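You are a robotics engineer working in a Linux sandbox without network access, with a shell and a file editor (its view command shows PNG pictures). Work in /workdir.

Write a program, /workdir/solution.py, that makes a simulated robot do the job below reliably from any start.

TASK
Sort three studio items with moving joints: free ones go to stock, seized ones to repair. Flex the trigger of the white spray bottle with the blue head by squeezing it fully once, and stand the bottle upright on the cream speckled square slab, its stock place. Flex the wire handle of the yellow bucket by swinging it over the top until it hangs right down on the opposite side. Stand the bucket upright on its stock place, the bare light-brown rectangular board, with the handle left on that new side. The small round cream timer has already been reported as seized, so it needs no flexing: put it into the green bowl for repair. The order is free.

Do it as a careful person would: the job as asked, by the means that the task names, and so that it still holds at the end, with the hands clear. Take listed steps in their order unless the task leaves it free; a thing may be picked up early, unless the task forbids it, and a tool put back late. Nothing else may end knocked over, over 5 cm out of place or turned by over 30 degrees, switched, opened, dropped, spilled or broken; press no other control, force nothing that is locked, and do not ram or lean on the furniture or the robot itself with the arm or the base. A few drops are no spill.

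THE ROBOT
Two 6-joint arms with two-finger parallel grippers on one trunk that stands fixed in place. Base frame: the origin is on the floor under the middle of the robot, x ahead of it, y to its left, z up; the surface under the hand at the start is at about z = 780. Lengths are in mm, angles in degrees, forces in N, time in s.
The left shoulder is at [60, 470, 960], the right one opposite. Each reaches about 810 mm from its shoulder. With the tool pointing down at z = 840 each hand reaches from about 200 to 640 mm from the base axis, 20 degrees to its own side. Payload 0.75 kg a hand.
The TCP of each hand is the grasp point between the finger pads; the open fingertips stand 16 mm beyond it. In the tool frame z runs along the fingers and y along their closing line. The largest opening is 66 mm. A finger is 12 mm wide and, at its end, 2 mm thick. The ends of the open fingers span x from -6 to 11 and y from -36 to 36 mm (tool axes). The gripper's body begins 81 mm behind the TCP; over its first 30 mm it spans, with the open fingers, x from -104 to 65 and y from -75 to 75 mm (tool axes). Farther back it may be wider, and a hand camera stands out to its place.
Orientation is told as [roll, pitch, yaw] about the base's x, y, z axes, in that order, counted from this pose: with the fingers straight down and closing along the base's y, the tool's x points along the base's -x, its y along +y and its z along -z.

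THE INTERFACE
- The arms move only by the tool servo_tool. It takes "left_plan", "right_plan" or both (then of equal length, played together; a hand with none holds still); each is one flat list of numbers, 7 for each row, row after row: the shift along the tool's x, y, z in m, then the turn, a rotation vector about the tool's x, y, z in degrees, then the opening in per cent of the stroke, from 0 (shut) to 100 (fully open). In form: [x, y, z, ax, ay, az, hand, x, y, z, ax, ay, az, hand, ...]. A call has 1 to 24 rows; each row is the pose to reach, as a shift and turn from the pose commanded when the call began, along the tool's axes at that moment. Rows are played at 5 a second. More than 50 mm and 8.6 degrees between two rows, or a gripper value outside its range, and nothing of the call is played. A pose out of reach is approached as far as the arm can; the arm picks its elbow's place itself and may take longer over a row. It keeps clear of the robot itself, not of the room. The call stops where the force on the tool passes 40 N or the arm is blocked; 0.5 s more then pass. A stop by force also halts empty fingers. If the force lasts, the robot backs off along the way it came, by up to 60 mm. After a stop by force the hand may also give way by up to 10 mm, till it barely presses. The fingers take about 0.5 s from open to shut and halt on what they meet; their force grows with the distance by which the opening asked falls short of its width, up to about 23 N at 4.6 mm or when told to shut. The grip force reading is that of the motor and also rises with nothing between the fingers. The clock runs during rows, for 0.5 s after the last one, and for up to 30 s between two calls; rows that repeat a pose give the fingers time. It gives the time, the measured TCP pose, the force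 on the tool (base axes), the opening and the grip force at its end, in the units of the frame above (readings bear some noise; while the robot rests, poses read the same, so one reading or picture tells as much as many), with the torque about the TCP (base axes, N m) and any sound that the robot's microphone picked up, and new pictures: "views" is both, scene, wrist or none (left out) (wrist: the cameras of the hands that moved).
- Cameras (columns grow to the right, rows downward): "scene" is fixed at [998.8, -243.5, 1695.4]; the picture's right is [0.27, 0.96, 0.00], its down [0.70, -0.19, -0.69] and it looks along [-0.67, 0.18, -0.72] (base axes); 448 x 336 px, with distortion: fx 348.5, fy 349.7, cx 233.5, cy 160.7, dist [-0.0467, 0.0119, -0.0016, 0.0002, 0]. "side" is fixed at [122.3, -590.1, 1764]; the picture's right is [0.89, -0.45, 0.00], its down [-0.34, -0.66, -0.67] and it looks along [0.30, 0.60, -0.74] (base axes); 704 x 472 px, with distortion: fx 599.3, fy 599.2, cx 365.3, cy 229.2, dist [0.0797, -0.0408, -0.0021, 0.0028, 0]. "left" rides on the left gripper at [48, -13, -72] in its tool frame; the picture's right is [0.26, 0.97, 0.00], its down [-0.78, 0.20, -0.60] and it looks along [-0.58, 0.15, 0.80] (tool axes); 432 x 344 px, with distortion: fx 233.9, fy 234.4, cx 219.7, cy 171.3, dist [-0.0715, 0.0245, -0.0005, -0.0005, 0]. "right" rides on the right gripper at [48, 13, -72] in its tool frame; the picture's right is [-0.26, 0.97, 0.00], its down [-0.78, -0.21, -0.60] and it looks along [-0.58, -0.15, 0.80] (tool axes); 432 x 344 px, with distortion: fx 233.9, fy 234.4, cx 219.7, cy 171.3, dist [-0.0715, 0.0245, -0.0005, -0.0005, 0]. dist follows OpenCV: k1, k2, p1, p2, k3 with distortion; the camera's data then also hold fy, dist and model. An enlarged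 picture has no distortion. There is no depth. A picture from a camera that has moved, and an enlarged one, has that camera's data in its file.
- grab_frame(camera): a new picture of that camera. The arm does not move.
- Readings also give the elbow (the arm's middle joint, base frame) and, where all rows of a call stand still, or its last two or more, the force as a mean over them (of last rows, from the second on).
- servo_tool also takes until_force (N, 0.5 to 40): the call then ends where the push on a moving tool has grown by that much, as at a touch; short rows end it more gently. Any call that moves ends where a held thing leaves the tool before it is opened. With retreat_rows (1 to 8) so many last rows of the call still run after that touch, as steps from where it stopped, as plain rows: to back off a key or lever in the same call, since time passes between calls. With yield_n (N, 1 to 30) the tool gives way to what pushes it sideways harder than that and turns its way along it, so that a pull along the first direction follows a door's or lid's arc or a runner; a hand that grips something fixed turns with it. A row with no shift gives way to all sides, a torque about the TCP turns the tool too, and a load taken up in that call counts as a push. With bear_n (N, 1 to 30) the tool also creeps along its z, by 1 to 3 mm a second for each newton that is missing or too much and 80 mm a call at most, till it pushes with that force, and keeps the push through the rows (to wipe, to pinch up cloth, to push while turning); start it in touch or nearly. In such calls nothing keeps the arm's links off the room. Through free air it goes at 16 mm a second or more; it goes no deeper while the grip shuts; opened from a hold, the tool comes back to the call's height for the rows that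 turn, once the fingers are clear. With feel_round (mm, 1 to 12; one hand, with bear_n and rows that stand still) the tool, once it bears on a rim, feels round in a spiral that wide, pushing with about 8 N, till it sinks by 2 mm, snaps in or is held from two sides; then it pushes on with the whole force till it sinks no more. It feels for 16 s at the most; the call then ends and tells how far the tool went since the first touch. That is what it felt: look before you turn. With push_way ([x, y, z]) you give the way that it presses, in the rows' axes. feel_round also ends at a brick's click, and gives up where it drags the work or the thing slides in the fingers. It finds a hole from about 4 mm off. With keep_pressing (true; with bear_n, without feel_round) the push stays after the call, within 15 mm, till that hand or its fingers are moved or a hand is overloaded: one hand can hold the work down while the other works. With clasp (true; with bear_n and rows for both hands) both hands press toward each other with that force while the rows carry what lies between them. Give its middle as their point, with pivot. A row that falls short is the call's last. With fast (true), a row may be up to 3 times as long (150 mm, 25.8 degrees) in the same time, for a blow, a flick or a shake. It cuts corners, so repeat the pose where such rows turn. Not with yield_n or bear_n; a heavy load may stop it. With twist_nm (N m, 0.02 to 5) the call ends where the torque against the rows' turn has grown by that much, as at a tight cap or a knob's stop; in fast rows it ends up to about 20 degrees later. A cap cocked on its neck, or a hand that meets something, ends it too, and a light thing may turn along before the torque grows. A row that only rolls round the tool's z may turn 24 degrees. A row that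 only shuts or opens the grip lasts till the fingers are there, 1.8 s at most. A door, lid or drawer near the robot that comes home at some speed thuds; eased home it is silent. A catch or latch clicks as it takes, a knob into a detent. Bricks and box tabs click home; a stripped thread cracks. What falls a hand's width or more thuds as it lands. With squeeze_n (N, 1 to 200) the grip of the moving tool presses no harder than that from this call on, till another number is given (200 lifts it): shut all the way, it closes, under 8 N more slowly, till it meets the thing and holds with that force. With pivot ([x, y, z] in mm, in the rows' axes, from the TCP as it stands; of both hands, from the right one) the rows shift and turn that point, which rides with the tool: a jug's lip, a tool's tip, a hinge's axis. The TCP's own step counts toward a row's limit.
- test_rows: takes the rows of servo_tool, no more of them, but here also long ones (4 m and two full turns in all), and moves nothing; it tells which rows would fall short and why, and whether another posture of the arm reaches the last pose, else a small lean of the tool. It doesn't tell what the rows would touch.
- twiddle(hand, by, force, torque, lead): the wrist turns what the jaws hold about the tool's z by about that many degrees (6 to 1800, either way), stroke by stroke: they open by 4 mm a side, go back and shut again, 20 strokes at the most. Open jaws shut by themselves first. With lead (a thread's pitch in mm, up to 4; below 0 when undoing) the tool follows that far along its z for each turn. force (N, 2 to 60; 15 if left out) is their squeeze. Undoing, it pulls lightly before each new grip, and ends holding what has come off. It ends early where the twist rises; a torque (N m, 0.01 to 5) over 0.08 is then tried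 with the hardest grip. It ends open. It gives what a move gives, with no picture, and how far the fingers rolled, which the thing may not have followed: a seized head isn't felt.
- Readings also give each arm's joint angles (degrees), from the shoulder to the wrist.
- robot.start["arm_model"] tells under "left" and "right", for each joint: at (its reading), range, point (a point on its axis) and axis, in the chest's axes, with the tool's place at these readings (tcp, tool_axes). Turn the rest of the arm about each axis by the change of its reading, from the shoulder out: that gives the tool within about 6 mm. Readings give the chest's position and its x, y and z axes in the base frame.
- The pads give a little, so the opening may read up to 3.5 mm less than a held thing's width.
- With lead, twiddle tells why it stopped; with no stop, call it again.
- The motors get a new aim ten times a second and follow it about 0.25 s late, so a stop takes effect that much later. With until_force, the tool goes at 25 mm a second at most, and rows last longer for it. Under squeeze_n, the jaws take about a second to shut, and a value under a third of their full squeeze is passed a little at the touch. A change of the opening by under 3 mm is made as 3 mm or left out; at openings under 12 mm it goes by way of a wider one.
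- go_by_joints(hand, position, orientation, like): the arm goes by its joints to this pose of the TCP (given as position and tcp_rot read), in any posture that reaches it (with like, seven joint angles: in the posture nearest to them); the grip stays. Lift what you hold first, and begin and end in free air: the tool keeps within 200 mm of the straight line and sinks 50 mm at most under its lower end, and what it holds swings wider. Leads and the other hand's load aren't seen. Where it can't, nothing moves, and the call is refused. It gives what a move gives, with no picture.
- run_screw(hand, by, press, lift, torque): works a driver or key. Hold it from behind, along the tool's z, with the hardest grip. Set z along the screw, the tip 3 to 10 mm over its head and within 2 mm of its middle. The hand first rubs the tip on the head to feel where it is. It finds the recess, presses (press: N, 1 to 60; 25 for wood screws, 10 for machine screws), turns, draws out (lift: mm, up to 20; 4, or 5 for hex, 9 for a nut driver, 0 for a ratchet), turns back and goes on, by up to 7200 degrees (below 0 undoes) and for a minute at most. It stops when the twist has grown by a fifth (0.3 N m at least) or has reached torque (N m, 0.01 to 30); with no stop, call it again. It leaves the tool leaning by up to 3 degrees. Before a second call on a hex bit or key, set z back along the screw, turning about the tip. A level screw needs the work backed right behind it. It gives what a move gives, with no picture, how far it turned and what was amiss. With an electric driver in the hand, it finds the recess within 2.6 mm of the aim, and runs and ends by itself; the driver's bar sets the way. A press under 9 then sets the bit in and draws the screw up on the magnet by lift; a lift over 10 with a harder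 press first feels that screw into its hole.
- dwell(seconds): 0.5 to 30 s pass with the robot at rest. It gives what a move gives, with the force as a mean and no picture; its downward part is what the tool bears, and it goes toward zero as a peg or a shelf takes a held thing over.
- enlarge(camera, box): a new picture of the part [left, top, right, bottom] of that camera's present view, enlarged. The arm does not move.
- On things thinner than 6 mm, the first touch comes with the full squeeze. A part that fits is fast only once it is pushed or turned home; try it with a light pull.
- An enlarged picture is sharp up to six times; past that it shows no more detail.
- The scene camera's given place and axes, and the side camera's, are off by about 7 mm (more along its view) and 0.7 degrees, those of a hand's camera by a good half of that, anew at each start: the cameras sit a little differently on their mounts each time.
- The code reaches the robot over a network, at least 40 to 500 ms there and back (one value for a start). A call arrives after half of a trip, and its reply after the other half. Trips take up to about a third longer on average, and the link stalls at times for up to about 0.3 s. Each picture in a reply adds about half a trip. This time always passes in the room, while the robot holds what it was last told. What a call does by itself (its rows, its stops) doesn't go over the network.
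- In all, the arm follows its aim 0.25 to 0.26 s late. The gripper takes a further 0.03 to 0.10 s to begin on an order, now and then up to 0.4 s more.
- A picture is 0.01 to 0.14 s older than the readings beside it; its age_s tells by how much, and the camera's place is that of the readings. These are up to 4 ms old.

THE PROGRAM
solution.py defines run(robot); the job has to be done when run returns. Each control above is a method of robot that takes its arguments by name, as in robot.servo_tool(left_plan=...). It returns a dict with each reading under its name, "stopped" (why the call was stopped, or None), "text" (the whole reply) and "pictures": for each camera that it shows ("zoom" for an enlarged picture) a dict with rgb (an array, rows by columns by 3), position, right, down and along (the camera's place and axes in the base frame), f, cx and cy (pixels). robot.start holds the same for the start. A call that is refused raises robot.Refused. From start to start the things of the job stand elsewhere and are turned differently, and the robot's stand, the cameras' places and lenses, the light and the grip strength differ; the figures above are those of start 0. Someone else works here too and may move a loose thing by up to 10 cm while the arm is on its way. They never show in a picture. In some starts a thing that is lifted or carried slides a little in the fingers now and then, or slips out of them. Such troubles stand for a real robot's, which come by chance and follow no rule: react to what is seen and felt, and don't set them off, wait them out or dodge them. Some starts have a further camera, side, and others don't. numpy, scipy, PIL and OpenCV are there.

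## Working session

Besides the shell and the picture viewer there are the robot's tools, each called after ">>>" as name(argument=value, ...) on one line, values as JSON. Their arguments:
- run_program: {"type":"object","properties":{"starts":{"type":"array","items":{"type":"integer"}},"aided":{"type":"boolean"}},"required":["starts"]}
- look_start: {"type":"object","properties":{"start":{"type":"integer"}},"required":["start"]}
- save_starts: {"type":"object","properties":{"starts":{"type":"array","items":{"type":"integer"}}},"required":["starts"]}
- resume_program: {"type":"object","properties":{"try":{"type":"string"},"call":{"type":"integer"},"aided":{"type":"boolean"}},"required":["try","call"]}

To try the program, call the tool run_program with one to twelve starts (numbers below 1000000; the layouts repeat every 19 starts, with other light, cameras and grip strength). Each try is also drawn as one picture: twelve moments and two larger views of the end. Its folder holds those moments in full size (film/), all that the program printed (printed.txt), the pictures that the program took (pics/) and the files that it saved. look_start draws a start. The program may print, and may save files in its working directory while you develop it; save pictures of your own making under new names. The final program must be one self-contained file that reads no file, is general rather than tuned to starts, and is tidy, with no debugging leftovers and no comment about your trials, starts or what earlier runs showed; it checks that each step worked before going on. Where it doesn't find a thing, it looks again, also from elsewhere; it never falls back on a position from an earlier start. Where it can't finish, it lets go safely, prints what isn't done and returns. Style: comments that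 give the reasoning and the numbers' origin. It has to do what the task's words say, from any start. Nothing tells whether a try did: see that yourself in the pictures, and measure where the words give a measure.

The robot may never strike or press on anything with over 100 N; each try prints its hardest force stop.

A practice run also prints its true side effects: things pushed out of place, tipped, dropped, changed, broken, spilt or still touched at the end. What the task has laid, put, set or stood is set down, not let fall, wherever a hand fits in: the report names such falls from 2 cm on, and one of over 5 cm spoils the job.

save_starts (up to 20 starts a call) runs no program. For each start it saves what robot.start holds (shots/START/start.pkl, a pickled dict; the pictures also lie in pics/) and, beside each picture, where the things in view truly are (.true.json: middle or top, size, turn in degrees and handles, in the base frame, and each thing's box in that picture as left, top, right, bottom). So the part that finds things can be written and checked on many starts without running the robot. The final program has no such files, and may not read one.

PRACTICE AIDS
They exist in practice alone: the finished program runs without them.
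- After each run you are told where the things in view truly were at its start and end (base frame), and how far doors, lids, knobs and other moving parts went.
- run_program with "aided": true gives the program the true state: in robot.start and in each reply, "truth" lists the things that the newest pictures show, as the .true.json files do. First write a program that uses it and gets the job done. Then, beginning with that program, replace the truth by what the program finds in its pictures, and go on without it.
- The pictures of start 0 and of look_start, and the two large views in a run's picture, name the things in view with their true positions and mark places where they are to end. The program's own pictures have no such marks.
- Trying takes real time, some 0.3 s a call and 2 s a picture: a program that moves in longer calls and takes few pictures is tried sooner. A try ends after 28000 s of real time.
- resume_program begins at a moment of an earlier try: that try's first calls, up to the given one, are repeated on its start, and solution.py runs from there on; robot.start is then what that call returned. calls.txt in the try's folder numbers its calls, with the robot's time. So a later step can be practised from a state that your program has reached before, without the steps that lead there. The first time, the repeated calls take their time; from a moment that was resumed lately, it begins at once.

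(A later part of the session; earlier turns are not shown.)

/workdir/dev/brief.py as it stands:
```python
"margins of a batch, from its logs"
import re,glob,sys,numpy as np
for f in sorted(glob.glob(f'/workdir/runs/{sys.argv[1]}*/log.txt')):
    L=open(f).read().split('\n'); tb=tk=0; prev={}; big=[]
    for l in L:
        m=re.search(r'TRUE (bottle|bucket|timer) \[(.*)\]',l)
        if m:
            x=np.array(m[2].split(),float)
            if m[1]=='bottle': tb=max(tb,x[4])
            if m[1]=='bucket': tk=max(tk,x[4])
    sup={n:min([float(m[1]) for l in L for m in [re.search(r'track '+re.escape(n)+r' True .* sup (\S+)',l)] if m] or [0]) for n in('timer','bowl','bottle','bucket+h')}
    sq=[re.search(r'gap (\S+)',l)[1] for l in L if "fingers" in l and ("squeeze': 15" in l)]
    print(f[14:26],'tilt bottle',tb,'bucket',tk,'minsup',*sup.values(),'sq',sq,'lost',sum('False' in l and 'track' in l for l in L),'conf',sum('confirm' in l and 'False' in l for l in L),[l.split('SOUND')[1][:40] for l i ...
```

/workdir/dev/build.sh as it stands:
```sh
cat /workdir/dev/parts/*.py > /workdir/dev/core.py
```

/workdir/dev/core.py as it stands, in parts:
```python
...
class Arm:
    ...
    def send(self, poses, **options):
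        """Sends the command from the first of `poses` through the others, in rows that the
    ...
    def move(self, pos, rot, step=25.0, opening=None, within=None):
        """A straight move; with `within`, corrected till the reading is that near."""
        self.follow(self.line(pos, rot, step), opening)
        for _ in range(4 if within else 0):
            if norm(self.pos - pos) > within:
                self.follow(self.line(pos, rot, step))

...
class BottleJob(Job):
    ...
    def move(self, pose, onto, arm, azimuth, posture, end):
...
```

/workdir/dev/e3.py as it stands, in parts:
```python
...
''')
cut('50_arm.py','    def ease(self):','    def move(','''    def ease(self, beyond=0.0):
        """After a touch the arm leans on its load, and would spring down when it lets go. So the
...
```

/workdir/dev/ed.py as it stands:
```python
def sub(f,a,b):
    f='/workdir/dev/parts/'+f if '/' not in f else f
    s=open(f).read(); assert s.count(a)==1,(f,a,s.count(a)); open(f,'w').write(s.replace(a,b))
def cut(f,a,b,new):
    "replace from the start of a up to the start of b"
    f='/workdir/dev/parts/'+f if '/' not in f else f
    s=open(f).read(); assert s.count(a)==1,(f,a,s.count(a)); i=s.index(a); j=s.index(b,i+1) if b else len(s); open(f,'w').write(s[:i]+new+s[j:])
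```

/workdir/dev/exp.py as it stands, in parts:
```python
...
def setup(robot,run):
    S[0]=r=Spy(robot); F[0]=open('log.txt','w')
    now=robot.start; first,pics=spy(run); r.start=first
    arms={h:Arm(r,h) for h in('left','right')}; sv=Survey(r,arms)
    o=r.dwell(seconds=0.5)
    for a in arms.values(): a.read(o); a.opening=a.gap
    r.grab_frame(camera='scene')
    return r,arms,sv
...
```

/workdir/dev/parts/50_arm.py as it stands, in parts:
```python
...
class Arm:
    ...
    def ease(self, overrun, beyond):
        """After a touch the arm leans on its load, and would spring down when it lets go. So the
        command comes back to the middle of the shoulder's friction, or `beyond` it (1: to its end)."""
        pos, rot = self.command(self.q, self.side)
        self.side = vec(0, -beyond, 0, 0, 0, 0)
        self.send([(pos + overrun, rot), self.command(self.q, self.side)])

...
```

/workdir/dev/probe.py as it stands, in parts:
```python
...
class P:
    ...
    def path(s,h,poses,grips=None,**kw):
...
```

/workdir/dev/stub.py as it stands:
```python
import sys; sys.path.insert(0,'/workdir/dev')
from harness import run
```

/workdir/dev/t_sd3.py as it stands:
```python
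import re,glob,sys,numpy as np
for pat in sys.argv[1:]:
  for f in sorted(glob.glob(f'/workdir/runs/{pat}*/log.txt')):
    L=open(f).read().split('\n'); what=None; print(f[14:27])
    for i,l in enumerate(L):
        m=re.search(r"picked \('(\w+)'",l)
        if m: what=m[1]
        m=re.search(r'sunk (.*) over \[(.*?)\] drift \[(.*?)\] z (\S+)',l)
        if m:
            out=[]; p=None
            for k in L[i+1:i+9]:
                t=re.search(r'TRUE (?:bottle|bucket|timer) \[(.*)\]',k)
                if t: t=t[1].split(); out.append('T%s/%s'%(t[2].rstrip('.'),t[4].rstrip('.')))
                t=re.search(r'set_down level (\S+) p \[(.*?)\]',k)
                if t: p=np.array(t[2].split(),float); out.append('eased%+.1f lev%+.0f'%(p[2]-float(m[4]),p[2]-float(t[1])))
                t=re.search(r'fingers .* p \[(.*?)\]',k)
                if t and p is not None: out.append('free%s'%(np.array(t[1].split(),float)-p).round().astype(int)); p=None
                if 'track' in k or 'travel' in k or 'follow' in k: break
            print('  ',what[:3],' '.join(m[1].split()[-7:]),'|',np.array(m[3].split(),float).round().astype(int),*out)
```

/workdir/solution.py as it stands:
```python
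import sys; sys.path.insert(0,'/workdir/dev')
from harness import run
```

```bash
cd /workdir/dev; python3 t_sd3.py 079; python3 brief.py 079; grep -n -B12 -A25 "held thing left" ../runs/079_start362/log.txt | cut -c1-170 | head -70
```

```text
079_start362/
   tim 5.1 6.4 5.9 5.6 2.6 0.3 1.5 | [ 3 -1] T804/0 eased+0.6 lev+1 T805/1 free[0 0 0]
   bot 6.3 5.9 4.8 0.3 0.0 | [1 0] T890/1 eased-0.1 lev-0 free[0 0 0] T889/0
   bot 5.2 5.5 7.6 2.3 0.1 0.1 | [ 0 -1] T892/2 eased+0.3 lev-6 free[ 0 -1  1] T892/0
   han 4.1 7.1 10.2 2.7 -0.3 0.6 | [-1 -2] T919/0 eased+4.1 lev-3 T924/1 free[1 0 3] T919/0
079_start368/
   tim 5.5 5.9 5.6 5.8 5.6 1.2 0.7 | [ 2 -2] T804/1 eased+1.2 lev+0 free[0 0 0]
   bot 5.4 7.3 1.7 0.0 | [0 2] T890/2 eased-0.5 lev+1 free[1 1 5] T889/0
   bot 5.7 4.9 6.4 6.0 4.4 0.2 0.1 | [1 0] T893/2 eased+0.1 lev-11 free[0 0 1] T892/0
   han 4.0 12.9 0.8 0.0 | [-1 -1] T922/1 eased+3.1 lev+4 T925/0 free[1 0 5] T919/0
079_start379/
   tim 6.0 6.2 5.9 5.7 3.2 0.7 0.6 | [ 2 -1] T804/0 eased+2.4 lev+3 T806/2 free[ 0 -1  0] T804/0
   bot 3.9 1.2 0.0 | [-1  1] T893/2 eased-0.1 lev+1 free[0 0 5] T892/0
   han 6.0 5.2 0.1 -0.4 | [-1  0] T920/0 eased+1.8 lev+5 T922/0 free[1 1 5] T919/0
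079_start381/
   tim 6.8 6.2 4.4 7.2 1.1 1.7 0.4 | [ 3 -2] T804/0 eased+1.0 lev+1 free[0 0 0]
   bot 2.0 0.0 | [1 0] T893/3 eased+3.0 lev+7 T896/2 free[1 1 8] T892/0
   han 5.8 11.2 3.7 0.0 -0.2 | [-1  0] T922/1 eased+6.8 lev+3 T930/1 free[1 1 3] T919/0
079_start383/
   tim 5.6 5.8 5.9 5.7 4.1 1.4 -0.1 | [3 0] T804/0 eased+0.8 lev-1 free[0 0 0]
   bot 5.4 6.5 2.1 0.5 -0.1 | [1 0] T892/1 eased+0.5 lev-0 free[0 0 1]
   han 2.2 -0.1 0.0 | [ 0 -2] T922/1 eased+11.4 lev+25 T934/1 free[0 0 2] T919/0
079_start386/
   tim 5.9 6.4 6.5 5.7 2.2 0.4 3.4 | [ 4 -1] T804/0 eased+0.8 lev-4 T805/1 free[0 0 0]
   bot 6.7 5.8 0.6 0.0 | [0 1] T892/1 eased+0.3 lev+0 free[0 0 0]
   han 5.7 2.7 0.3 0.7 | [0 0] T921/1 eased+2.9 lev+13 T924/0 free[0 0 6] T919/0
079_start362 tilt bottle 2.0 bucket 2.0 minsup 0.85 0.66 0.47 0.52 sq ['52.1'] lost 0 conf 0 []
079_start368 tilt bottle 2.0 bucket 2.0 minsup 0.85 0.7 0.49 0.61 sq ['51.8'] lost 0 conf 0 []
079_start379 tilt bottle 2.0 bucket 1.0 minsup 0.87 0.69 0.53 0.56 sq ['51.6'] lost 0 conf 0 []
079_start381 tilt bottle 3.0 bucket 3.0 minsup 0.9 0.72 0.49 0.55 sq ['53.0'] lost 0 conf 0 []
079_start383 tilt bottle 1.0 bucket 2.0 minsup 0.77 0.71 0.46 0.61 sq ['52.1'] lost 0 conf 0 []
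079_start386 tilt bottle 1.0 bucket 1.0 minsup 0.86 0.73 0.61 0.56 sq ['52.0'] lost 0 conf 0 []
12-26 0s   sight side board 0.61 [ 401.8 -134.3  779.7    0.5] err [ 1.8 -4.3]
13-28 0s confirm bowl True
14-30 0s   sight scene timer 0.84 [337.5 101.  779.9  10.2] err [13.5  8. ]
15-32 0s   sight side timer 0.92 [324.1  88.5 780.    4.5] err [ 0.1 -4.5]
16-33 12s travel left p [ 292.   153.4 1000.1] q [54.  7. 92. -0. 80. -0.] gap 66.1 grip 0.1
17-34 12s   track timer True [330.8  95.1 775.4 -54.   -0.3   1.3  -0.2] sup 0.85
18-36 14s   track timer True [327.1  91.  778.2 -53.5  -1.2   1.3  -0.5] sup 0.99
19-38 15s   track timer True [324.1  91.6 779.1 -53.9  -0.9   1.9  -0.4] sup 0.98
20-43 20s   track timer True [324.4  91.2 779.5 -54.   -0.9   1.9  -0.3] sup 0.99
21-43 20s close_in timer err [ 0.  -0.   0.2]
22-47 23s   track timer True [324.5  91.4 779.7 -54.2  -1.    1.8  -0.3] sup 0.91
23-49 26s fingers left (0,) {} p [325.2  89.9 818.4] q [56. 32. 91. -2. 56.  4.] gap 60.9 grip 27.3
24:52 32s STOP stopped in row 3 (left hand): the held thing left the tool; the commanded pose is now the measured one
25:52 32s PRINT timer into the bowl: the left arm was stopped: stopped in row 3 (left hand): the held thing left the tool; the commanded pose is now the measured one; loo
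26-53 33s fingers left (14.0,) {} p [325.5  88.7 909.4] q [56. 24. 85. -2. 69.  3.] gap 14.0 grip 0.1
27-54 33s   TRUE timer [ 314.   77.  797. -133.    0.]
28-56 40s travel left p [ 300.4  469.2 1156.1] q [ -0. -19.  91.   1. 109.  -0.] gap 14.0 grip 0.1
29-58 40s confirm bowl True
30-60 40s   sight scene timer 0.83 [327.7  85.4 779.9   7.8] err [13.7  8.4]
31-62 40s   sight side timer 0.90 [314.5  72.5 780.    5.1] err [ 0.5 -4.5]
32-63 44s travel left p [ 285.   140.4 1000.3] q [56.  9. 91. -1. 81.  0.] gap 65.8 grip 0.1
33-64 44s   track timer True [322.2  84.3 769.9 -56.1   1.7   1.6  -0.2] sup 0.90
34-66 46s   track timer True [317.7  78.8 776.6 -57.    1.3   1.2   0.1] sup 0.97
35-68 47s   track timer True [315.1  77.7 778.5 -56.7   1.3   1.2  -0. ] sup 0.98
36-74 52s   track timer True [314.9  77.  779.3 -56.7   1.1   1.2  -0. ] sup 0.97
37-74 52s close_in timer err [ 0.4  0.9 -0.3]
38-76 54s   track timer True [314.6  76.2 779.6 -56.4   0.4   1.1  -0.1] sup 0.96
39-78 57s fingers left (0,) {} p [314.4  76.8 814.3] q [57. 33. 90. -1. 56.  1.] gap 61.2 grip 26.9
40-81 61s picked ('timer', 62.0, 86.5) p [314.   76.5 900.3] q [57. 26. 84. -1. 69.  1.] gap 61.2 grip 27.2
41-82 61s   TRUE timer [ 313.   77.  883. -134.    0.]
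42-84 65s   TRUE timer [ 346.  264.  880. -116.    2.]
43-84 65s   track bowl True [334.7 277.7 780.2 -34.4   0.2   1.2  -0.1] sup 0.66
44-86 66s   TRUE timer [ 335.  278.  872. -116.    1.]
45-86 66s   track bowl True [335.6 276.8 780.2 -34.3  -0.2   1.2  -0.2] sup 0.67
46-98 79s sunk 6.1 6.1 6.4 5.1 6.4 5.9 5.6 2.6 0.3 1.5 over [ -5.8   1.7 -13.6] drift [ 2.7 -1.2] z 823.2
47-99 79s   TRUE timer [ 339.  275.  804. -116.    0.]
48-100 80s set_down level 823.2 p [336.7 276.4 823.8] q [ 35.  13. 123.  -1.  43.   1.] gap 60.9 grip 26.5
49-101 80s   TRUE timer [ 337.  277.  805. -116.    1.]
50-102 82s fingers left (66.0,) {} p [336.9 276.2 823.7] q [ 35.  13. 123.  -1.  43.   1.] gap 66.1 grip 0.1
```

```bash
cd /workdir/runs/079_start383; grep -n -B8 -A6 "sunk 2.2 -0.1" log.txt | cut -c1-170; head -c 600 calls.txt; ls
```

```text
141-248 298s   TRUE bucket [ 399.   19.  934. -120.    1.]
142-248 298s   TRUE handle [-0.5]
143-253 298s   TRUE bucket [ 399.   19.  936. -120.    1.]
144-255 298s   sight scene board 0.54 [385.6  14.3 781.5  -0.1] err [-14.4  -5.7]
145-259 298s   sight side board 0.54 [391.   26.7 781.6   0.3] err [-9.   6.7]
146-259 298s confirm board True
147-261 298s   TRUE bucket [ 400.   20.  938. -120.    2.]
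148-263 298s hanging [ 4.5  0.3  0.   0.8 -0.   0. ]
149:267 310s sunk 2.2 -0.1 0.0 over [  2.3   4.8 -15.9] drift [-0.2 -2.5] z 1180.8
150-268 310s   TRUE bucket [ 400.   18.  922. -121.    1.]
151-269 312s set_down level 1166.9 p [ 398.5   19.1 1192.2] q [ 66.  24.  48. -36.  65.  -8.] gap 17.0 grip 32.6
152-270 312s   TRUE bucket [ 397.   12.  934. -121.    1.]
153-271 314s fingers right (30.0,) {} p [ 398.5   19.  1194.2] q [ 66.  24.  48. -36.  65.  -8.] gap 30.0 grip 0.0
154-272 314s   TRUE bucket [ 398.   15.  919. -120.    0.]
155-272 314s   TRUE handle [-5.6]
1 0.4 s grab_frame
2 0.8 s enlarge
3 1.3 s enlarge
4 1.8 s enlarge
5 2.2 s grab_frame
6 2.7 s enlarge
7 3.1 s enlarge
8 3.6 s grab_frame
9 4.0 s enlarge
10 4.4 s grab_frame
11 4.9 s enlarge
12 5.3 s grab_frame
13 6.3 s enlarge
14 6.8 s grab_frame
15 7.8 s enlarge
16 8.4 s grab_frame
17 9.2 s enlarge
18 9.6 s grab_frame
19 10.4 s enlarge
20 10.9 s grab_frame
21 11.3 s enlarge
22 11.8 s grab_frame
23 12.2 s enlarge
24 12.6 s grab_frame
25 14.2 s enlarge
26 14.6 s enlarge
27 15.0 s enlarge
28 15.5 s grab_frame
29 16.8 s enlarge
30 17.2 s enlarge
31 17.7 s enlarge
32 18.2 s grab_frame
33 18.6 s encalls.txt
film
film.png
log.txt
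pics
printed.txt
solution.py
spy.pkl
v041.jpg
v043.jpg
v045.jpg
v048.jpg
v050.jpg
v058.jpg
v060.jpg
v080.jpg
v092.jpg
v094.jpg
v096.jpg
v098.jpg
v101.jpg
v115.jpg
v118.jpg
v132.jpg
v134.jpg
v136.jpg
v185.jpg
v187.jpg
v190.jpg
v192.jpg
v198.jpg
v202.jpg
v204.jpg
v206.jpg
v208.jpg
v210.jpg
v214.jpg
v216.jpg
v218.jpg
v220.jpg
v222.jpg
v224.jpg
v226.jpg
v228.jpg
v230.jpg
v232.jpg
v234.jpg
v273.jpg
v275.jpg
v277.jpg
v279.jpg
v281.jpg
v283.jpg
v285.jpg
v287.jpg
v289.jpg
v291.jpg
v317.jpg
v319.jpg
```

```bash
cd /workdir/dev; cat exp.py; cat > x5.py <<'EOF'
import sys; sys.path.insert(0,'/workdir/dev')
from exp import *
RUN,HAND,NAME='079_start383','right','reclaim bucket'
def run(robot):
    r,arms,sv=setup(robot,RUN); a=arms[HAND]; a.opening=0
    def T():
        t={t['name']:t for t in r.grab_frame(camera='scene')['truth']}[NAME]; return '%d/%d'%(t['centre'][2],t.get('tilt',0))
    def show(s): print(s,a.pos.round(1),a.q.round(1)[1:3],a.side[1:3],T())
    a.side=vec(0,1,0,0,0,0); p,R=a.pos,a.rot; show('start')
    a.move(p+12*UP,R,6); show('up')
    a.move(a.pos-8*UP,R,6); show('first')
    for i in range(7): a.move(np.r_[p[:2],a.pos[2]-6],R); show('down')
    for i in range(7): a.send([(a.pos,a.rot),(a.pos+5*UP,a.rot)]); show('raw up 5')
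EOF
cp x5.py ../solution.py
```

```text
"helpers for experiments from a resumed moment"
import sys; sys.path.insert(0,'/workdir/dev')
import harness,core
from harness import *
def setup(robot,run):
    S[0]=r=Spy(robot); F[0]=open('log.txt','w')
    now=robot.start; first,pics=spy(run); r.start=first
    arms={h:Arm(r,h) for h in('left','right')}; sv=Survey(r,arms)
    o=r.dwell(seconds=0.5)
    for a in arms.values(): a.read(o); a.opening=a.gap
    r.grab_frame(camera='scene')
    return r,arms,sv
def done(): pickle.dump((S[0].start,S[0].pics),open('spy.pkl','wb'))
```

>>> resume_program(try="079_start383", call=263, aided=true)

```text
start 383: the program ran to its end; ended at 333 s after 35 calls; force stops 0; side effects: reclaim bucket/bail is still touched; picture: runs/080_start383/film.png
truly, at the start (base frame, mm): kitchen timer middle [402.0, 219.0, 797.0], turned 73.0 degrees; scrap bowl middle [354.0, 460.0, 806.0], turned 117.0 degrees; reclaim bucket handle middle [347.0, -240.0, 1018.0], turned to 93.0 degrees (shut 93.0, open -93.0); trigger of the water sprayer middle [570.0, 92.0, 939.0], turned to -0.0 degrees (shut 0.0, open 22.0); water sprayer middle [570.0, 63.0, 882.0], turned -90.0 degrees; kiln shelf middle [553.0, 335.0, 785.0], turned -97.0 degrees; reclaim bucket middle [480.0, -240.0, 912.0], turned -90.0 degrees; spare board middle [400.0, 20.0, 783.0], turned -90.0 degrees; dial middle [402.0, 219.0, 828.0], turned to 0.0 degrees (shut 0.0, open 355.0)
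truly, at the end (base frame, mm): kitchen timer middle [357.0, 463.0, 804.0], turned 108.0 degrees; scrap bowl middle [355.0, 460.0, 806.0], turned 117.0 degrees; reclaim bucket handle middle [393.0, 4.0, 1223.0], turned to 0.0 degrees (shut 93.0, open -93.0); trigger of the water sprayer middle [524.0, 368.0, 949.0], turned to -0.0 degrees (shut 0.0, open 22.0); water sprayer middle [525.0, 339.0, 892.0], turned -88.0 degrees; kiln shelf middle [553.0, 335.0, 785.0], turned -97.0 degrees; reclaim bucket middle [401.0, 19.0, 979.0], turned -120.0 degrees; spare board middle [400.0, 20.0, 783.0], turned -90.0 degrees; dial middle [357.0, 463.0, 835.0], turned to 0.0 degrees (shut 0.0, open 355.0)
truly, parts that move: reclaim bucket handle turns from 93 (shut) to -93 (open) degrees: 93 at the start, -0.6 to 93 on the way, 0 at the end; trigger of the water sprayer turns from 0 (shut) to 22 (open) degrees: -0 at the start, -0 to 22 on the way, -0 at the end; dial turns from 0 (shut) to 355 (open) degrees: 0 at the start, 0 to 0 on the way, 0 at the end
start [ 399.3   24.3 1197.4] [25.2 44.5] [1. 0.] 939/2
up [ 397.3   17.6 1223.7] [25.4 39.5] [ 1. -1.] 965/3
first [ 396.    16.9 1220.8] [25.3 39.7] [1. 1.] 962/2
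down [ 397.1   21.8 1218.7] [26.8 37.6] [ 1. -1.] 960/2
down [ 400.2   24.9 1212.2] [27.5 37.8] [1. 1.] 953/2
down [ 400.7   25.9 1200.3] [26.8 41.1] [-1.  1.] 942/1
down [ 398.9   24.8 1195.1] [25.2 45.1] [-1.  1.] 937/2
down [ 397.8   24.6 1190.1] [24.  48.1] [-1.  1.] 932/2
down [ 398.5   24.6 1183.8] [23.6 50. ] [-1.  1.] 925/2
down [ 399.2   22.2 1182. ] [22.9 51.6] [-1.  1.] 923/2
raw up 5 [ 399.1   21.2 1185.2] [22.9 51. ] [-1.  1.] 927/2
raw up 5 [ 398.5   19.3 1196.4] [22.9 49.1] [-1.  1.] 938/3
raw up 5 [ 397.8   17.5 1207.2] [22.9 47. ] [-1.  1.] 949/3
raw up 5 [ 397.1   14.9 1217.3] [23. 45.] [-1.  1.] 959/4
raw up 5 [ 396.2   13.4 1227.3] [23.4 42.6] [-1.  1.] 969/4
raw up 5 [ 396.3   13.2 1232.1] [24.1 40.4] [-1.  1.] 974/4
raw up 5 [ 396.4   13.4 1237. ] [25.1 37.8] [-1.  1.] 978/4
```

```bash
cd /workdir/dev; cat > e1.py <<'EOF'
from ed import *
sub('50_arm.py','''        """After a touch the arm leans on its load, and would spring down when it lets go. So the
        command comes back to the middle of the shoulder's friction, or `beyond` it (1: to its end)."""
''','''        """After a touch the arm leans on its load, and would spring down when it lets go. So the
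        command comes back by half its overrun (all of it could lift the load again), and on to
        the middle of the shoulder's friction, or `beyond` it (1: to its end)."""
''')
sub('50_arm.py','self.send([(pos + overrun, rot),','self.send([(pos + overrun / 2, rot),')
EOF
PYTHONPATH=. python3 e1.py; sh build.sh; cp stub.py ../solution.py
```

```text
(no output)
```

>>> run_program(starts=[381,383,388,391,394,397], aided=true)

```text
start 381: the program ran to its end; ended at 424 s after 330 calls; force stops 0; side effects: none; picture: runs/081_start381/film.png
truly, at the start (base frame, mm): kitchen timer middle [324.0, 93.0, 797.0], turned -142.0 degrees; scrap bowl middle [335.0, 275.0, 806.0], turned -120.0 degrees; reclaim bucket handle middle [347.0, -390.0, 1018.0], turned to 93.0 degrees (shut 93.0, open -93.0); trigger of the water sprayer middle [570.0, -58.0, 939.0], turned to -0.0 degrees (shut 0.0, open 22.0); water sprayer middle [570.0, -87.0, 882.0], turned -90.0 degrees; kiln shelf middle [540.0, 174.0, 785.0], turned -171.0 degrees; reclaim bucket middle [480.0, -390.0, 912.0], turned -90.0 degrees; spare board middle [400.0, -130.0, 783.0], turned -90.0 degrees
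truly, at the end (base frame, mm): kitchen timer middle [337.0, 276.0, 804.0], turned -134.0 degrees; scrap bowl middle [335.0, 275.0, 806.0], turned -120.0 degrees; reclaim bucket handle middle [518.0, -190.0, 1025.0], turned to -93.0 degrees (shut 93.0, open -93.0); trigger of the water sprayer middle [486.0, 199.0, 949.0], turned to -0.0 degrees (shut 0.0, open 22.0); water sprayer middle [511.0, 183.0, 892.0], turned -32.0 degrees; kiln shelf middle [540.0, 174.0, 785.0], turned -171.0 degrees; reclaim bucket middle [400.0, -131.0, 919.0], turned -116.0 degrees; spare board middle [400.0, -130.0, 783.0], turned -90.0 degrees; dial middle [337.0, 276.0, 835.0], turned to 0.0 degrees (shut 0.0, open 355.0)
truly, parts that move: reclaim bucket handle turns from 93 (shut) to -93 (open) degrees: 93 at the start, -93 to 93 on the way, -93 at the end; trigger of the water sprayer turns from 0 (shut) to 22 (open) degrees: -0 at the start, -0 to 22 on the way, -0 at the end; dial turns from 0 (shut) to 355 (open) degrees: 0 at the start, 0 to 0 on the way, 0 at the end
timer into the bowl: the timer is no longer where it was; looking again
done: timer into the bowl
done: spray bottle flexed and on the slab
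done: bucket handle swung over and bucket on the board

start 383: the program ran to its end; ended at 371 s after 335 calls; force stops 0; side effects: none; picture: runs/081_start383/film.png
truly, at the start (base frame, mm): kitchen timer middle [402.0, 219.0, 797.0], turned 73.0 degrees; scrap bowl middle [354.0, 460.0, 806.0], turned 117.0 degrees; reclaim bucket handle middle [347.0, -240.0, 1018.0], turned to 93.0 degrees (shut 93.0, open -93.0); trigger of the water sprayer middle [570.0, 92.0, 939.0], turned to -0.0 degrees (shut 0.0, open 22.0); water sprayer middle [570.0, 63.0, 882.0], turned -90.0 degrees; kiln shelf middle [553.0, 335.0, 785.0], turned -97.0 degrees; reclaim bucket middle [480.0, -240.0, 912.0], turned -90.0 degrees; spare board middle [400.0, 20.0, 783.0], turned -90.0 degrees; dial middle [402.0, 219.0, 828.0], turned to 0.0 degrees (shut 0.0, open 355.0)
truly, at the end (base frame, mm): kitchen timer middle [357.0, 462.0, 804.0], turned 99.0 degrees; scrap bowl middle [356.0, 460.0, 806.0], turned 118.0 degrees; reclaim bucket handle middle [508.0, -56.0, 1025.0], turned to -93.0 degrees (shut 93.0, open -93.0); trigger of the water sprayer middle [529.0, 370.0, 949.0], turned to -0.0 degrees (shut 0.0, open 22.0); water sprayer middle [529.0, 341.0, 892.0], turned -91.0 degrees; kiln shelf middle [553.0, 335.0, 785.0], turned -97.0 degrees; reclaim bucket middle [395.0, 13.0, 919.0], turned -121.0 degrees; spare board middle [400.0, 20.0, 783.0], turned -90.0 degrees; dial middle [357.0, 462.0, 835.0], turned to 0.0 degrees (shut 0.0, open 355.0)
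truly, parts that move: reclaim bucket handle turns from 93 (shut) to -93 (open) degrees: 93 at the start, -93 to 93 on the way, -93 at the end; trigger of the water sprayer turns from 0 (shut) to 22 (open) degrees: -0 at the start, -0 to 22 on the way, -0 at the end; dial turns from 0 (shut) to 355 (open) degrees: 0 at the start, 0 to 0 on the way, 0 at the end
timer into the bowl: the timer is no longer where it was; looking again
done: timer into the bowl
done: spray bottle flexed and on the slab
done: bucket handle swung over and bucket on the board

start 388: the program ran to its end; ended at 369 s after 297 calls; force stops 0; side effects: none; picture: runs/081_start388/film.png
truly, at the start (base frame, mm): kitchen timer middle [363.0, 283.0, 797.0], turned 42.0 degrees; scrap bowl middle [445.0, 443.0, 806.0], turned 1.0 degrees; reclaim bucket handle middle [347.0, -240.0, 1018.0], turned to 93.0 degrees (shut 93.0, open -93.0); trigger of the water sprayer middle [570.0, 92.0, 939.0], turned to -0.0 degrees (shut 0.0, open 22.0); water sprayer middle [570.0, 63.0, 882.0], turned -90.0 degrees; kiln shelf middle [510.0, 270.0, 785.0], turned -90.0 degrees; reclaim bucket middle [480.0, -240.0, 912.0], turned -90.0 degrees; spare board middle [400.0, 20.0, 783.0], turned -90.0 degrees; dial middle [363.0, 283.0, 828.0], turned to 0.0 degrees (shut 0.0, open 355.0)
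truly, at the end (base frame, mm): kitchen timer middle [449.0, 444.0, 804.0], turned 68.0 degrees; scrap bowl middle [447.0, 443.0, 806.0], turned 0.0 degrees; reclaim bucket handle middle [513.0, -54.0, 1025.0], turned to -93.0 degrees (shut 93.0, open -93.0); trigger of the water sprayer middle [484.0, 297.0, 949.0], turned to -0.0 degrees (shut 0.0, open 22.0); water sprayer middle [485.0, 268.0, 892.0], turned -89.0 degrees; kiln shelf middle [510.0, 270.0, 785.0], turned -90.0 degrees; reclaim bucket middle [400.0, 16.0, 919.0], turned -122.0 degrees; spare board middle [400.0, 20.0, 783.0], turned -90.0 degrees; dial middle [449.0, 444.0, 835.0], turned to 0.0 degrees (shut 0.0, open 355.0)
truly, parts that move: reclaim bucket handle turns from 93 (shut) to -93 (open) degrees: 93 at the start, -93 to 93 on the way, -93 at the end; trigger of the water sprayer turns from 0 (shut) to 22 (open) degrees: -0 at the start, -0 to 22 on the way, -0 at the end; dial turns from 0 (shut) to 355 (open) degrees: 0 at the start, 0 to 0 on the way, 0 at the end
(no side camera)
done: timer into the bowl
done: spray bottle flexed and on the slab
done: bucket handle swung over and bucket on the board

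start 391: the program ran to its end; ended at 894 s after 814 calls; force stops 16, the hardest at 49 N; side effects: scrap bowl was pushed out of place; picture: runs/081_start391/film.png
truly, at the start (base frame, mm): kitchen timer middle [267.0, 285.0, 797.0], turned -44.0 degrees; scrap bowl middle [271.0, 427.0, 806.0], turned 3.0 degrees; reclaim bucket handle middle [297.0, -190.0, 1018.0], turned to 93.0 degrees (shut 93.0, open -93.0); trigger of the water sprayer middle [520.0, 142.0, 939.0], turned to -0.0 degrees (shut 0.0, open 22.0); water sprayer middle [520.0, 113.0, 882.0], turned -90.0 degrees; kiln shelf middle [479.0, 397.0, 785.0], turned 160.0 degrees; reclaim bucket middle [430.0, -190.0, 912.0], turned -90.0 degrees; spare board middle [350.0, 70.0, 783.0], turned -90.0 degrees; dial middle [267.0, 285.0, 828.0], turned to 0.0 degrees (shut 0.0, open 355.0); pat of clay middle [553.0, -446.0, 800.0], turned -2.0 degrees
truly, at the end (base frame, mm): kitchen timer middle [285.0, 273.0, 804.0], turned -48.0 degrees; scrap bowl middle [287.0, 271.0, 806.0], turned -22.0 degrees; reclaim bucket handle middle [482.0, 24.0, 1025.0], turned to -93.0 degrees (shut 93.0, open -93.0); trigger of the water sprayer middle [447.0, 417.0, 949.0], turned to -0.0 degrees (shut 0.0, open 22.0); water sprayer middle [452.0, 388.0, 892.0], turned -79.0 degrees; kiln shelf middle [479.0, 397.0, 785.0], turned 160.0 degrees; reclaim bucket middle [359.0, 74.0, 919.0], turned -112.0 degrees; spare board middle [350.0, 70.0, 783.0], turned -90.0 degrees; dial middle [285.0, 273.0, 835.0], turned to 0.1 degrees (shut 0.0, open 355.0); pat of clay middle [553.0, -446.0, 800.0], turned -2.0 degrees
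truly, parts that move: reclaim bucket handle turns from 93 (shut) to -93 (open) degrees: 93 at the start, -93 to 93 on the way, -93 at the end; trigger of the water sprayer turns from 0 (shut) to 22 (open) degrees: -0 at the start, -0 to 22 on the way, -0 at the end; dial turns from 0 (shut) to 355 (open) degrees: 0 at the start, 0 to 2.6 on the way, 0.1 at the end
: the force on the tool passed its limit at 40 N (the readings are from after the stop); the commanded pose is now the measured one; looking again
the left arm was stopped: stopped in row 2 (left hand): the force on the tool passed its limit at 46 N (the readings are from after the stop); the commanded pose is now the measured one
timer into the bowl: the left arm was stopped: stopped in row 2 (left hand): the force on the tool passed its limit at 41 N (the readings are from after the stop); the commanded pose is now the measured one; looking again
the left arm was stopped: stopped in row 2 (left hand): the force on the tool passed its limit at 40 N (the readings are from after the stop); the commanded pose is now the measured one
timer into the bowl: the left arm was stopped: stopped in row 2 (left hand): the force on the tool passed its limit at 41 N (the readings are from after the stop); the commanded pose is now the measured one; looking again
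the left arm was stopped: stopped in row 2 (left hand): the force on the tool passed its limit at 45 N (the readings are from after the stop); the commanded pose is now the measured one
timer into the bowl: the left arm was stopped: stopped in row 2 (left hand): the force on the tool passed its limit at 40 N (the readings are from after the stop); the commanded pose is now the measured one; looking again
the left arm was stopped: stopped in row 2 (left hand): the force on the tool passed its limit at 48 N (the readings are from after the stop); the commanded pose is now the measured one
timer into the bowl: the left arm was stopped: stopped in row 2 (left hand): the force on the tool passed its limit at 46 N (the readings are from after the stop); the commanded pose is now the measured one; looking again
the left arm was stopped: stopped in row 2 (left hand): the force on the tool passed its limit at 40 N (the readings are from after the stop); the commanded pose is now the measured one
timer into the bowl: the left arm was stopped: stopped in row 2 (left hand): the force on the tool passed its limit at 46 N (the readings are from after the stop); the commanded pose is now the measured one; looking again
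the left arm was stopped: stopped in row 2 (left hand): the force on the tool passed its limit at 40 N (the readings are from after the stop); the commanded pose is now the measured one
NOT done: timer into the bowl
done: spray bottle flexed and on the slab
done: bucket handle swung over and bucket on the board

start 394: the program ran to its end; ended at 332 s after 312 calls; force stops 0; side effects: none; picture: runs/081_start394/film.png
truly, at the start (base frame, mm): kitchen timer middle [300.0, 164.0, 797.0], turned -68.0 degrees; scrap bowl middle [350.0, 310.0, 806.0], turned -90.0 degrees; reclaim bucket handle middle [347.0, -290.0, 1018.0], turned to 93.0 degrees (shut 93.0, open -93.0); trigger of the water sprayer middle [570.0, 42.0, 939.0], turned to -0.0 degrees (shut 0.0, open 22.0); water sprayer middle [570.0, 13.0, 882.0], turned -90.0 degrees; kiln shelf middle [554.0, 264.0, 785.0], turned 83.0 degrees; reclaim bucket middle [480.0, -290.0, 912.0], turned -90.0 degrees; spare board middle [400.0, -30.0, 783.0], turned -90.0 degrees
truly, at the end (base frame, mm): kitchen timer middle [353.0, 306.0, 804.0], turned -44.0 degrees; scrap bowl middle [352.0, 308.0, 806.0], turned -90.0 degrees; reclaim bucket handle middle [506.0, -104.0, 1025.0], turned to -93.0 degrees (shut 93.0, open -93.0); trigger of the water sprayer middle [531.0, 288.0, 949.0], turned to -0.0 degrees (shut 0.0, open 22.0); water sprayer middle [530.0, 258.0, 892.0], turned -92.0 degrees; kiln shelf middle [554.0, 264.0, 785.0], turned 83.0 degrees; reclaim bucket middle [392.0, -37.0, 919.0], turned -121.0 degrees; spare board middle [400.0, -30.0, 783.0], turned -90.0 degrees; dial middle [353.0, 306.0, 835.0], turned to 0.0 degrees (shut 0.0, open 355.0)
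truly, parts that move: reclaim bucket handle turns from 93 (shut) to -93 (open) degrees: 93 at the start, -93 to 93 on the way, -93 at the end; trigger of the water sprayer turns from 0 (shut) to 22 (open) degrees: -0 at the start, -0 to 22 on the way, -0 at the end; dial turns from 0 (shut) to 355 (open) degrees: 0 at the start, 0 to 0 on the way, 0 at the end
done: timer into the bowl
done: spray bottle flexed and on the slab
done: bucket handle swung over and bucket on the board

start 397: the program ran to its end; ended at 462 s after 372 calls; force stops 1, the hardest at 40 N; side effects: none; picture: runs/081_start397/film.png
truly, at the start (base frame, mm): kitchen timer middle [303.0, 239.0, 797.0], turned 11.0 degrees; scrap bowl middle [282.0, 376.0, 806.0], turned 154.0 degrees; reclaim bucket handle middle [297.0, -240.0, 1018.0], turned to 93.0 degrees (shut 93.0, open -93.0); trigger of the water sprayer middle [520.0, 92.0, 939.0], turned to -0.0 degrees (shut 0.0, open 22.0); water sprayer middle [520.0, 63.0, 882.0], turned -90.0 degrees; kiln shelf middle [511.0, 278.0, 785.0], turned -1.0 degrees; reclaim bucket middle [430.0, -240.0, 912.0], turned -90.0 degrees; spare board middle [350.0, 20.0, 783.0], turned -90.0 degrees; dial middle [303.0, 239.0, 828.0], turned to 0.0 degrees (shut 0.0, open 355.0); pat of clay middle [553.0, -496.0, 800.0], turned -2.0 degrees; pat of clay middle [553.0, -400.0, 800.0], turned -90.0 degrees
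truly, at the end (base frame, mm): kitchen timer middle [285.0, 373.0, 804.0], turned 33.0 degrees; scrap bowl middle [285.0, 375.0, 806.0], turned 154.0 degrees; reclaim bucket handle middle [470.0, -46.0, 1025.0], turned to -93.0 degrees (shut 93.0, open -93.0); trigger of the water sprayer middle [486.0, 307.0, 949.0], turned to -0.0 degrees (shut 0.0, open 22.0); water sprayer middle [485.0, 277.0, 892.0], turned -92.0 degrees; kiln shelf middle [511.0, 278.0, 785.0], turned -1.0 degrees; reclaim bucket middle [350.0, 10.0, 919.0], turned -115.0 degrees; spare board middle [350.0, 20.0, 783.0], turned -90.0 degrees; dial middle [285.0, 373.0, 835.0], turned to 0.0 degrees (shut 0.0, open 355.0); pat of clay middle [553.0, -496.0, 800.0], turned -2.0 degrees; pat of clay middle [553.0, -400.0, 800.0], turned -90.0 degrees
truly, parts that move: reclaim bucket handle turns from 93 (shut) to -93 (open) degrees: 93 at the start, -93 to 93 on the way, -93 at the end; trigger of the water sprayer turns from 0 (shut) to 22 (open) degrees: -0 at the start, -0 to 22 on the way, -0 at the end; dial turns from 0 (shut) to 355 (open) degrees: 0 at the start, 0 to 0 on the way, 0 at the end; left table drawer slides from 0 (shut) to 330 (open) mm: 0 at the start, 0 to 0 on the way, 0 at the end
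timer into the bowl: the left arm was stopped: stopped in row 2 (left hand): the force on the tool passed its limit at 40 N (the readings are from after the stop); the commanded pose is now the measured one; looking again
done: timer into the bowl
done: spray bottle flexed and on the slab
done: bucket handle swung over and bucket on the board
```

```bash
cd /workdir/dev; python3 t_sd3.py 081; python3 brief.py 081
```

```text
081_start381/
   tim 6.8 5.3 7.3 5.9 3.4 0.4 0.3 | [ 2 -2] T804/0 eased+0.5 lev+2 free[0 0 0]
   bot 6.3 0.0 0.0 | [0 0] T893/3 eased+3.4 lev+5 T897/3 free[1 1 6] T892/0
   han 6.1 11.8 7.1 0.9 0.0 | [0 0] T920/0 eased+0.1 lev-7 T920/0 free[1 0 2]
081_start383/
   tim 5.0 6.0 6.4 5.7 2.9 0.4 2.0 | [4 0] T804/0 eased+0.6 lev-1 free[-1  0 -2]
   bot 5.7 5.4 0.4 0.1 | [0 1] T893/2 eased+0.4 lev+2 free[ 0 -1 -1] T892/0
   han 3.4 0.2 0.9 | [ 0 -3] T921/1 eased+2.6 lev+15 T924/0 free[0 0 1] T919/0
081_start388/
   tim 5.0 7.1 4.7 5.5 1.8 0.6 0.7 | [ 3 -1] T804/0 eased+0.8 lev-1 free[-2  0 -6]
   bot 4.5 6.0 6.1 0.4 0.5 | [2 0] T892/1 eased+0.1 lev-2 free[ 0 -1 -2]
   han 6.4 1.4 0.3 | [ 0 -2] T920/0 eased+8.7 lev+11 T929/0 free[0 0 3] T919/0
081_start391/
   bot 4.7 6.4 2.3 0.4 0.2 | [1 0] T893/1 eased+0.4 lev-1 free[-1  0 -1] T892/0
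   han 5.7 7.0 1.0 0.4 | [ 0 -2] T921/1 eased+6.5 lev+5 T927/1 free[0 0 1] T919/0
081_start394/
   tim 5.7 6.2 4.2 6.3 2.6 1.3 3.5 | [ 3 -2] T804/0 eased+0.1 lev-3 free[0 0 0]
   bot 7.0 7.0 1.7 0.0 | [ 1 -1] T892/0 eased-0.1 lev+0 free[0 0 0]
   han 0.0 -0.7 | [ 0 -3] T920/0 eased-0.5 lev+22 T919/0 free[0 1 2]
081_start397/
   tim 6.4 5.7 6.0 7.1 4.9 1.0 0.3 | [ 2 -1] T797/0 eased+0.2 lev-18 free[0 0 0]
   tim 5.9 6.6 5.6 6.1 1.5 2.0 3.3 | [ 4 -1] T804/0 eased+0.0 lev-6 free[0 0 0]
   bot 6.0 4.9 0.4 0.3 | [ 1 -2] T892/0 eased+0.3 lev+2 free[ 0  2 -1]
   han 5.9 4.4 -0.1 0.3 | [ 0 -2] T921/1 eased-1.1 lev+4 T920/0 free[ 0 -1  1]
081_start381 tilt bottle 3.0 bucket 2.0 minsup 0.89 0.71 0.49 0.56 sq ['52.8'] lost 1 conf 0 []
081_start383 tilt bottle 2.0 bucket 2.0 minsup 0.7 0.69 0.47 0.61 sq ['51.9'] lost 1 conf 0 []
081_start388 tilt bottle 1.0 bucket 2.0 minsup 0.64 0.76 0.56 0.54 sq ['52.4'] lost 0 conf 0 []
081_start391 tilt bottle 2.0 bucket 3.0 minsup 0.85 0.67 0.6 0.57 sq ['51.7'] lost 0 conf 0 []
081_start394 tilt bottle 1.0 bucket 1.0 minsup 0.77 0.63 0.44 0.58 sq ['52.5'] lost 0 conf 0 []
081_start397 tilt bottle 1.0 bucket 2.0 minsup 0.85 0.72 0.59 0.58 sq ['52.3'] lost 0 conf 0 []
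```

```bash
cd /workdir/runs/081_start391; grep -v "sight\|^.*TRUE handle" log.txt | cut -c1-150 | sed -n 1,62p; echo; cd ../081_start397;  grep -B8 -A12 STOP log.txt | cut -c1-150
```

```text
29 0s confirm bowl True
34 17s travel left p [213.2 322.3 998. ] q [ 44. -26. 128.  -0.  79.   0.] gap 65.9 grip 0.0
35 17s   track timer True [266.8 285.5 775.7 -44.4   0.1   1.8  -0.2] sup 0.88
37 19s   track timer True [267.7 282.6 778.7 -44.4  -1.    1.2  -0.2] sup 0.91
39 21s   track timer True [267.9 283.1 779.  -44.3  -1.2   1.4  -0.2] sup 0.99
42 23s   track timer True [267.6 283.1 779.1 -43.7  -1.3   1.5  -0.4] sup 0.91
42 23s close_in timer err [ 0.8  0.8 -0.5]
44 25s   track timer True [267.9 282.9 778.9 -44.   -1.3   1.2  -0.3] sup 0.92
46 29s fingers left (0,) {} p [267.6 283.1 814.7] q [ 43.   7. 135.  -3.  38.   2.] gap 60.9 grip 22.0
49 33s picked ('timer', 62.0, 86.5) p [269.  282.2 902.8] q [ 43.  -6. 129.  -2.  57.   1.] gap 60.9 grip 21.7
50 33s   TRUE timer [268. 283. 885. -45.   1.]
52 36s   TRUE timer [282. 415. 882. -17.   1.]
52 36s   track bowl True [271.3 429.6 780.3 -16.   -1.4   1.1  -0.3] sup 0.68
54 38s   TRUE timer [271. 428. 874. -17.   1.]
54 38s   track bowl True [270.5 428.9 780.2 -16.   -1.3   1.   -0.3] sup 0.71
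69 55s STOP stopped in row 2 (left hand): the force on the tool passed its limit at 49 N (the readings are from after the 
69 55s PRINT timer into the bowl: the left arm was stopped: stopped in row 2 (left hand): the force on the tool passed its limit at 49 N (the readings
86 78s STOP stopped in row 2 (left hand): the force on the tool passed its limit at 40 N (the readings are from after the 
86 78s PRINT the left arm was stopped: stopped in row 2 (left hand): the force on the tool passed its limit at 40 N (the readings are from after the s
87 80s fingers left (66.0,) {} p [269.9 282.3 796.4] q [ 44.  10. 136.  -5.  32.   4.] gap 65.9 grip 0.0
88 80s   TRUE timer [269. 286. 797. -48.   0.]
90 86s travel left p [ 300.5  470.9 1156.1] q [ -1. -19.  91.   1. 109.  -0.] gap 65.9 grip 0.0
92 86s confirm bowl True
97 90s travel left p [214.4 323.9 999.4] q [ 44. -27. 127.  -0.  80.   0.] gap 65.9 grip 0.0
98 90s   track timer True [270.5 285.2 775.6 -44.   -0.2   1.4  -0.1] sup 0.87
100 92s   track timer True [269.9 283.6 778.6 -44.1  -1.2   1.2  -0. ] sup 0.93
102 94s   track timer True [270.  284.  778.9 -44.2  -1.3   1.4   0. ] sup 0.96
108 99s   track timer True [269.8 284.  779.2 -44.3  -1.3   1.5   0. ] sup 0.99
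108 99s close_in timer err [ 0.8  0.3 -0.3]
112 103s   track timer True [269.7 283.7 778.9 -44.4  -1.4   1.2   0.1] sup 0.93
114 107s fingers left (0,) {} p [271.2 283.2 816.7] q [ 43.   7. 135.  -3.  38.   1.] gap 60.9 grip 22.4
117 111s picked ('timer', 62.0, 86.5) p [271.5 282.3 904.2] q [ 43.  -6. 128.  -2.  58.  -0.] gap 60.9 grip 21.9
118 111s   TRUE timer [269. 285. 884. -48.   1.]
120 114s   TRUE timer [282. 415. 881. -21.   1.]
120 114s   track bowl True [271.9 430.6 780.3 -16.   -1.4   1.1   0.1] sup 0.69
122 116s   TRUE timer [270. 429. 872. -20.   1.]
122 116s   track bowl True [270.8 429.9 780.3 -15.8  -1.5   1.2   0.6] sup 0.69
136 132s STOP stopped in row 2 (left hand): the force on the tool passed its limit at 40 N (the readings are from after the 
136 132s PRINT timer into the bowl: the left arm was stopped: stopped in row 2 (left hand): the force on the tool passed its limit at 40 N (the readin
154 156s STOP stopped in row 2 (left hand): the force on the tool passed its limit at 48 N (the readings are from after the 
154 156s PRINT the left arm was stopped: stopped in row 2 (left hand): the force on the tool passed its limit at 48 N (the readings are from after the
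155 158s fingers left (66.0,) {} p [274.2 279.  796.1] q [ 43.  11. 135.  -4.  33.   3.] gap 65.7 grip 0.0
156 158s   TRUE timer [272. 283. 797. -48.   0.]
156 158s   TRUE bowl [273. 428. 806.   2.   0.]
158 164s travel left p [ 300.   470.5 1155.9] q [ -1. -19.  91.   1. 109.  -1.] gap 65.9 grip 0.0
160 164s confirm bowl True
165 168s travel left p [ 217.6  320.3 1000.6] q [ 44. -26. 126.  -1.  80.   0.] gap 65.9 grip 0.1
166 168s   track timer True [272.9 281.5 775.  -44.1  -0.3   1.4  -0.1] sup 0.87
168 170s   track timer True [272.1 280.3 778.5 -43.9  -1.2   1.1  -0.2] sup 0.93
170 172s   track timer True [272.4 280.9 779.  -43.8  -1.2   1.4  -0.3] sup 0.99
173 174s   track timer True [271.9 280.6 779.3 -43.4  -1.3   1.4  -0.4] sup 0.99
176 177s   track timer True [271.8 280.6 779.2 -43.4  -1.4   1.4  -0.4] sup 0.99
176 177s close_in timer err [-0.1  0.5 -0. ]
179 180s   track timer True [272.  280.7 778.8 -43.5  -1.3   1.2  -0.3] sup 0.95
181 183s fingers left (0,) {} p [271.7 281.  815. ] q [ 43.   7. 134.  -3.  38.   2.] gap 60.9 grip 21.5
184 188s picked ('timer', 62.0, 86.5) p [272.  281.6 901.2] q [ 43.  -5. 128.  -2.  57.   1.] gap 60.9 grip 22.3
185 188s   TRUE timer [271. 283. 883. -49.   1.]
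187 191s   TRUE timer [282. 416. 883. -21.   1.]
187 191s   track bowl True [273.3 430.3 780.1 -16.1  -1.5   1.1  -0.2] sup 0.68
189 192s   TRUE timer [273. 428. 874. -21.   1.]
189 192s   track bowl True [272.4 430.1 780.  -15.9  -1.5   0.9  -0.3] sup 0.71
204 210s STOP stopped in row 2 (left hand): the force on the tool passed its limit at 40 N (the readings are from after the 

48 40s   track timer True [301.4 237.3 779.7 -42.7   1.2   0.2   0.1] sup 0.96
50 44s fingers left (0,) {} p [301.5 237.2 816.1] q [ 43.  14. 124.   2.  42.  -0.] gap 61.1 grip 28.2
53 50s picked ('timer', 62.0, 86.5) p [301.5 236.2 903.1] q [ 44.   3. 118.   1.  58.   1.] gap 61.1 grip 27.4
54 50s   TRUE timer [303. 238. 885.  12.   0.]
56 53s   TRUE timer [292. 369. 885.  32.   0.]
56 53s   track bowl True [281.5 374.6 779.4 -21.9   1.2   0.2   0. ] sup 0.72
58 55s   TRUE timer [282. 377. 875.  32.   0.]
58 55s   track bowl True [281.4 375.  779.3 -21.9   1.2   0.1   0. ] sup 0.75
73 75s STOP stopped in row 2 (left hand): the force on the tool passed its limit at 40 N (the readings are from after the 
73 75s PRINT timer into the bowl: the left arm was stopped: stopped in row 2 (left hand): the force on the tool passed its limit at 40 N (the readings
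89 99s sunk 6.4 5.1 6.4 6.0 6.3 6.4 5.7 6.0 7.1 4.9 1.0 0.3 over [ -2.9   2.4 -10.7] drift [ 1.7 -1.2] z 797.9
90 99s   TRUE timer [305. 237. 797.  11.   0.]
91 101s set_down level 816.1 p [304.  234.7 798.1] q [ 43.  17. 124.   2.  38.   0.] gap 61.1 grip 27.0
93 104s fingers left (66.0,) {} p [304.3 234.7 798.1] q [ 44.  17. 124.   1.  38.   1.] gap 66.0 grip 0.0
96 111s travel left p [ 304.3  469.3 1158.6] q [ -0. -18.  90.   0. 109.  -0.] gap 66.0 grip 0.0
98 111s confirm bowl True
100 111s   sight scene timer 0.93 [304.4 227.3 780.2   1.2] err [-0.6 -9.7]
102 111s   sight side timer 0.93 [310.3 253.8 780.    5.1] err [ 5.3 16.8]
103 117s travel left p [ 254.7  289.1 1003.7] q [ 43. -17. 118.  -0.  78.   1.] gap 66.0 grip 0.1
104 117s   track timer True [303.2 236.2 772.8 -42.9   2.6   0.7   0.1] sup 0.85
106 120s   track timer True [304.6 234.1 778.5 -42.6   1.4  -0.2  -0.1] sup 0.94
```

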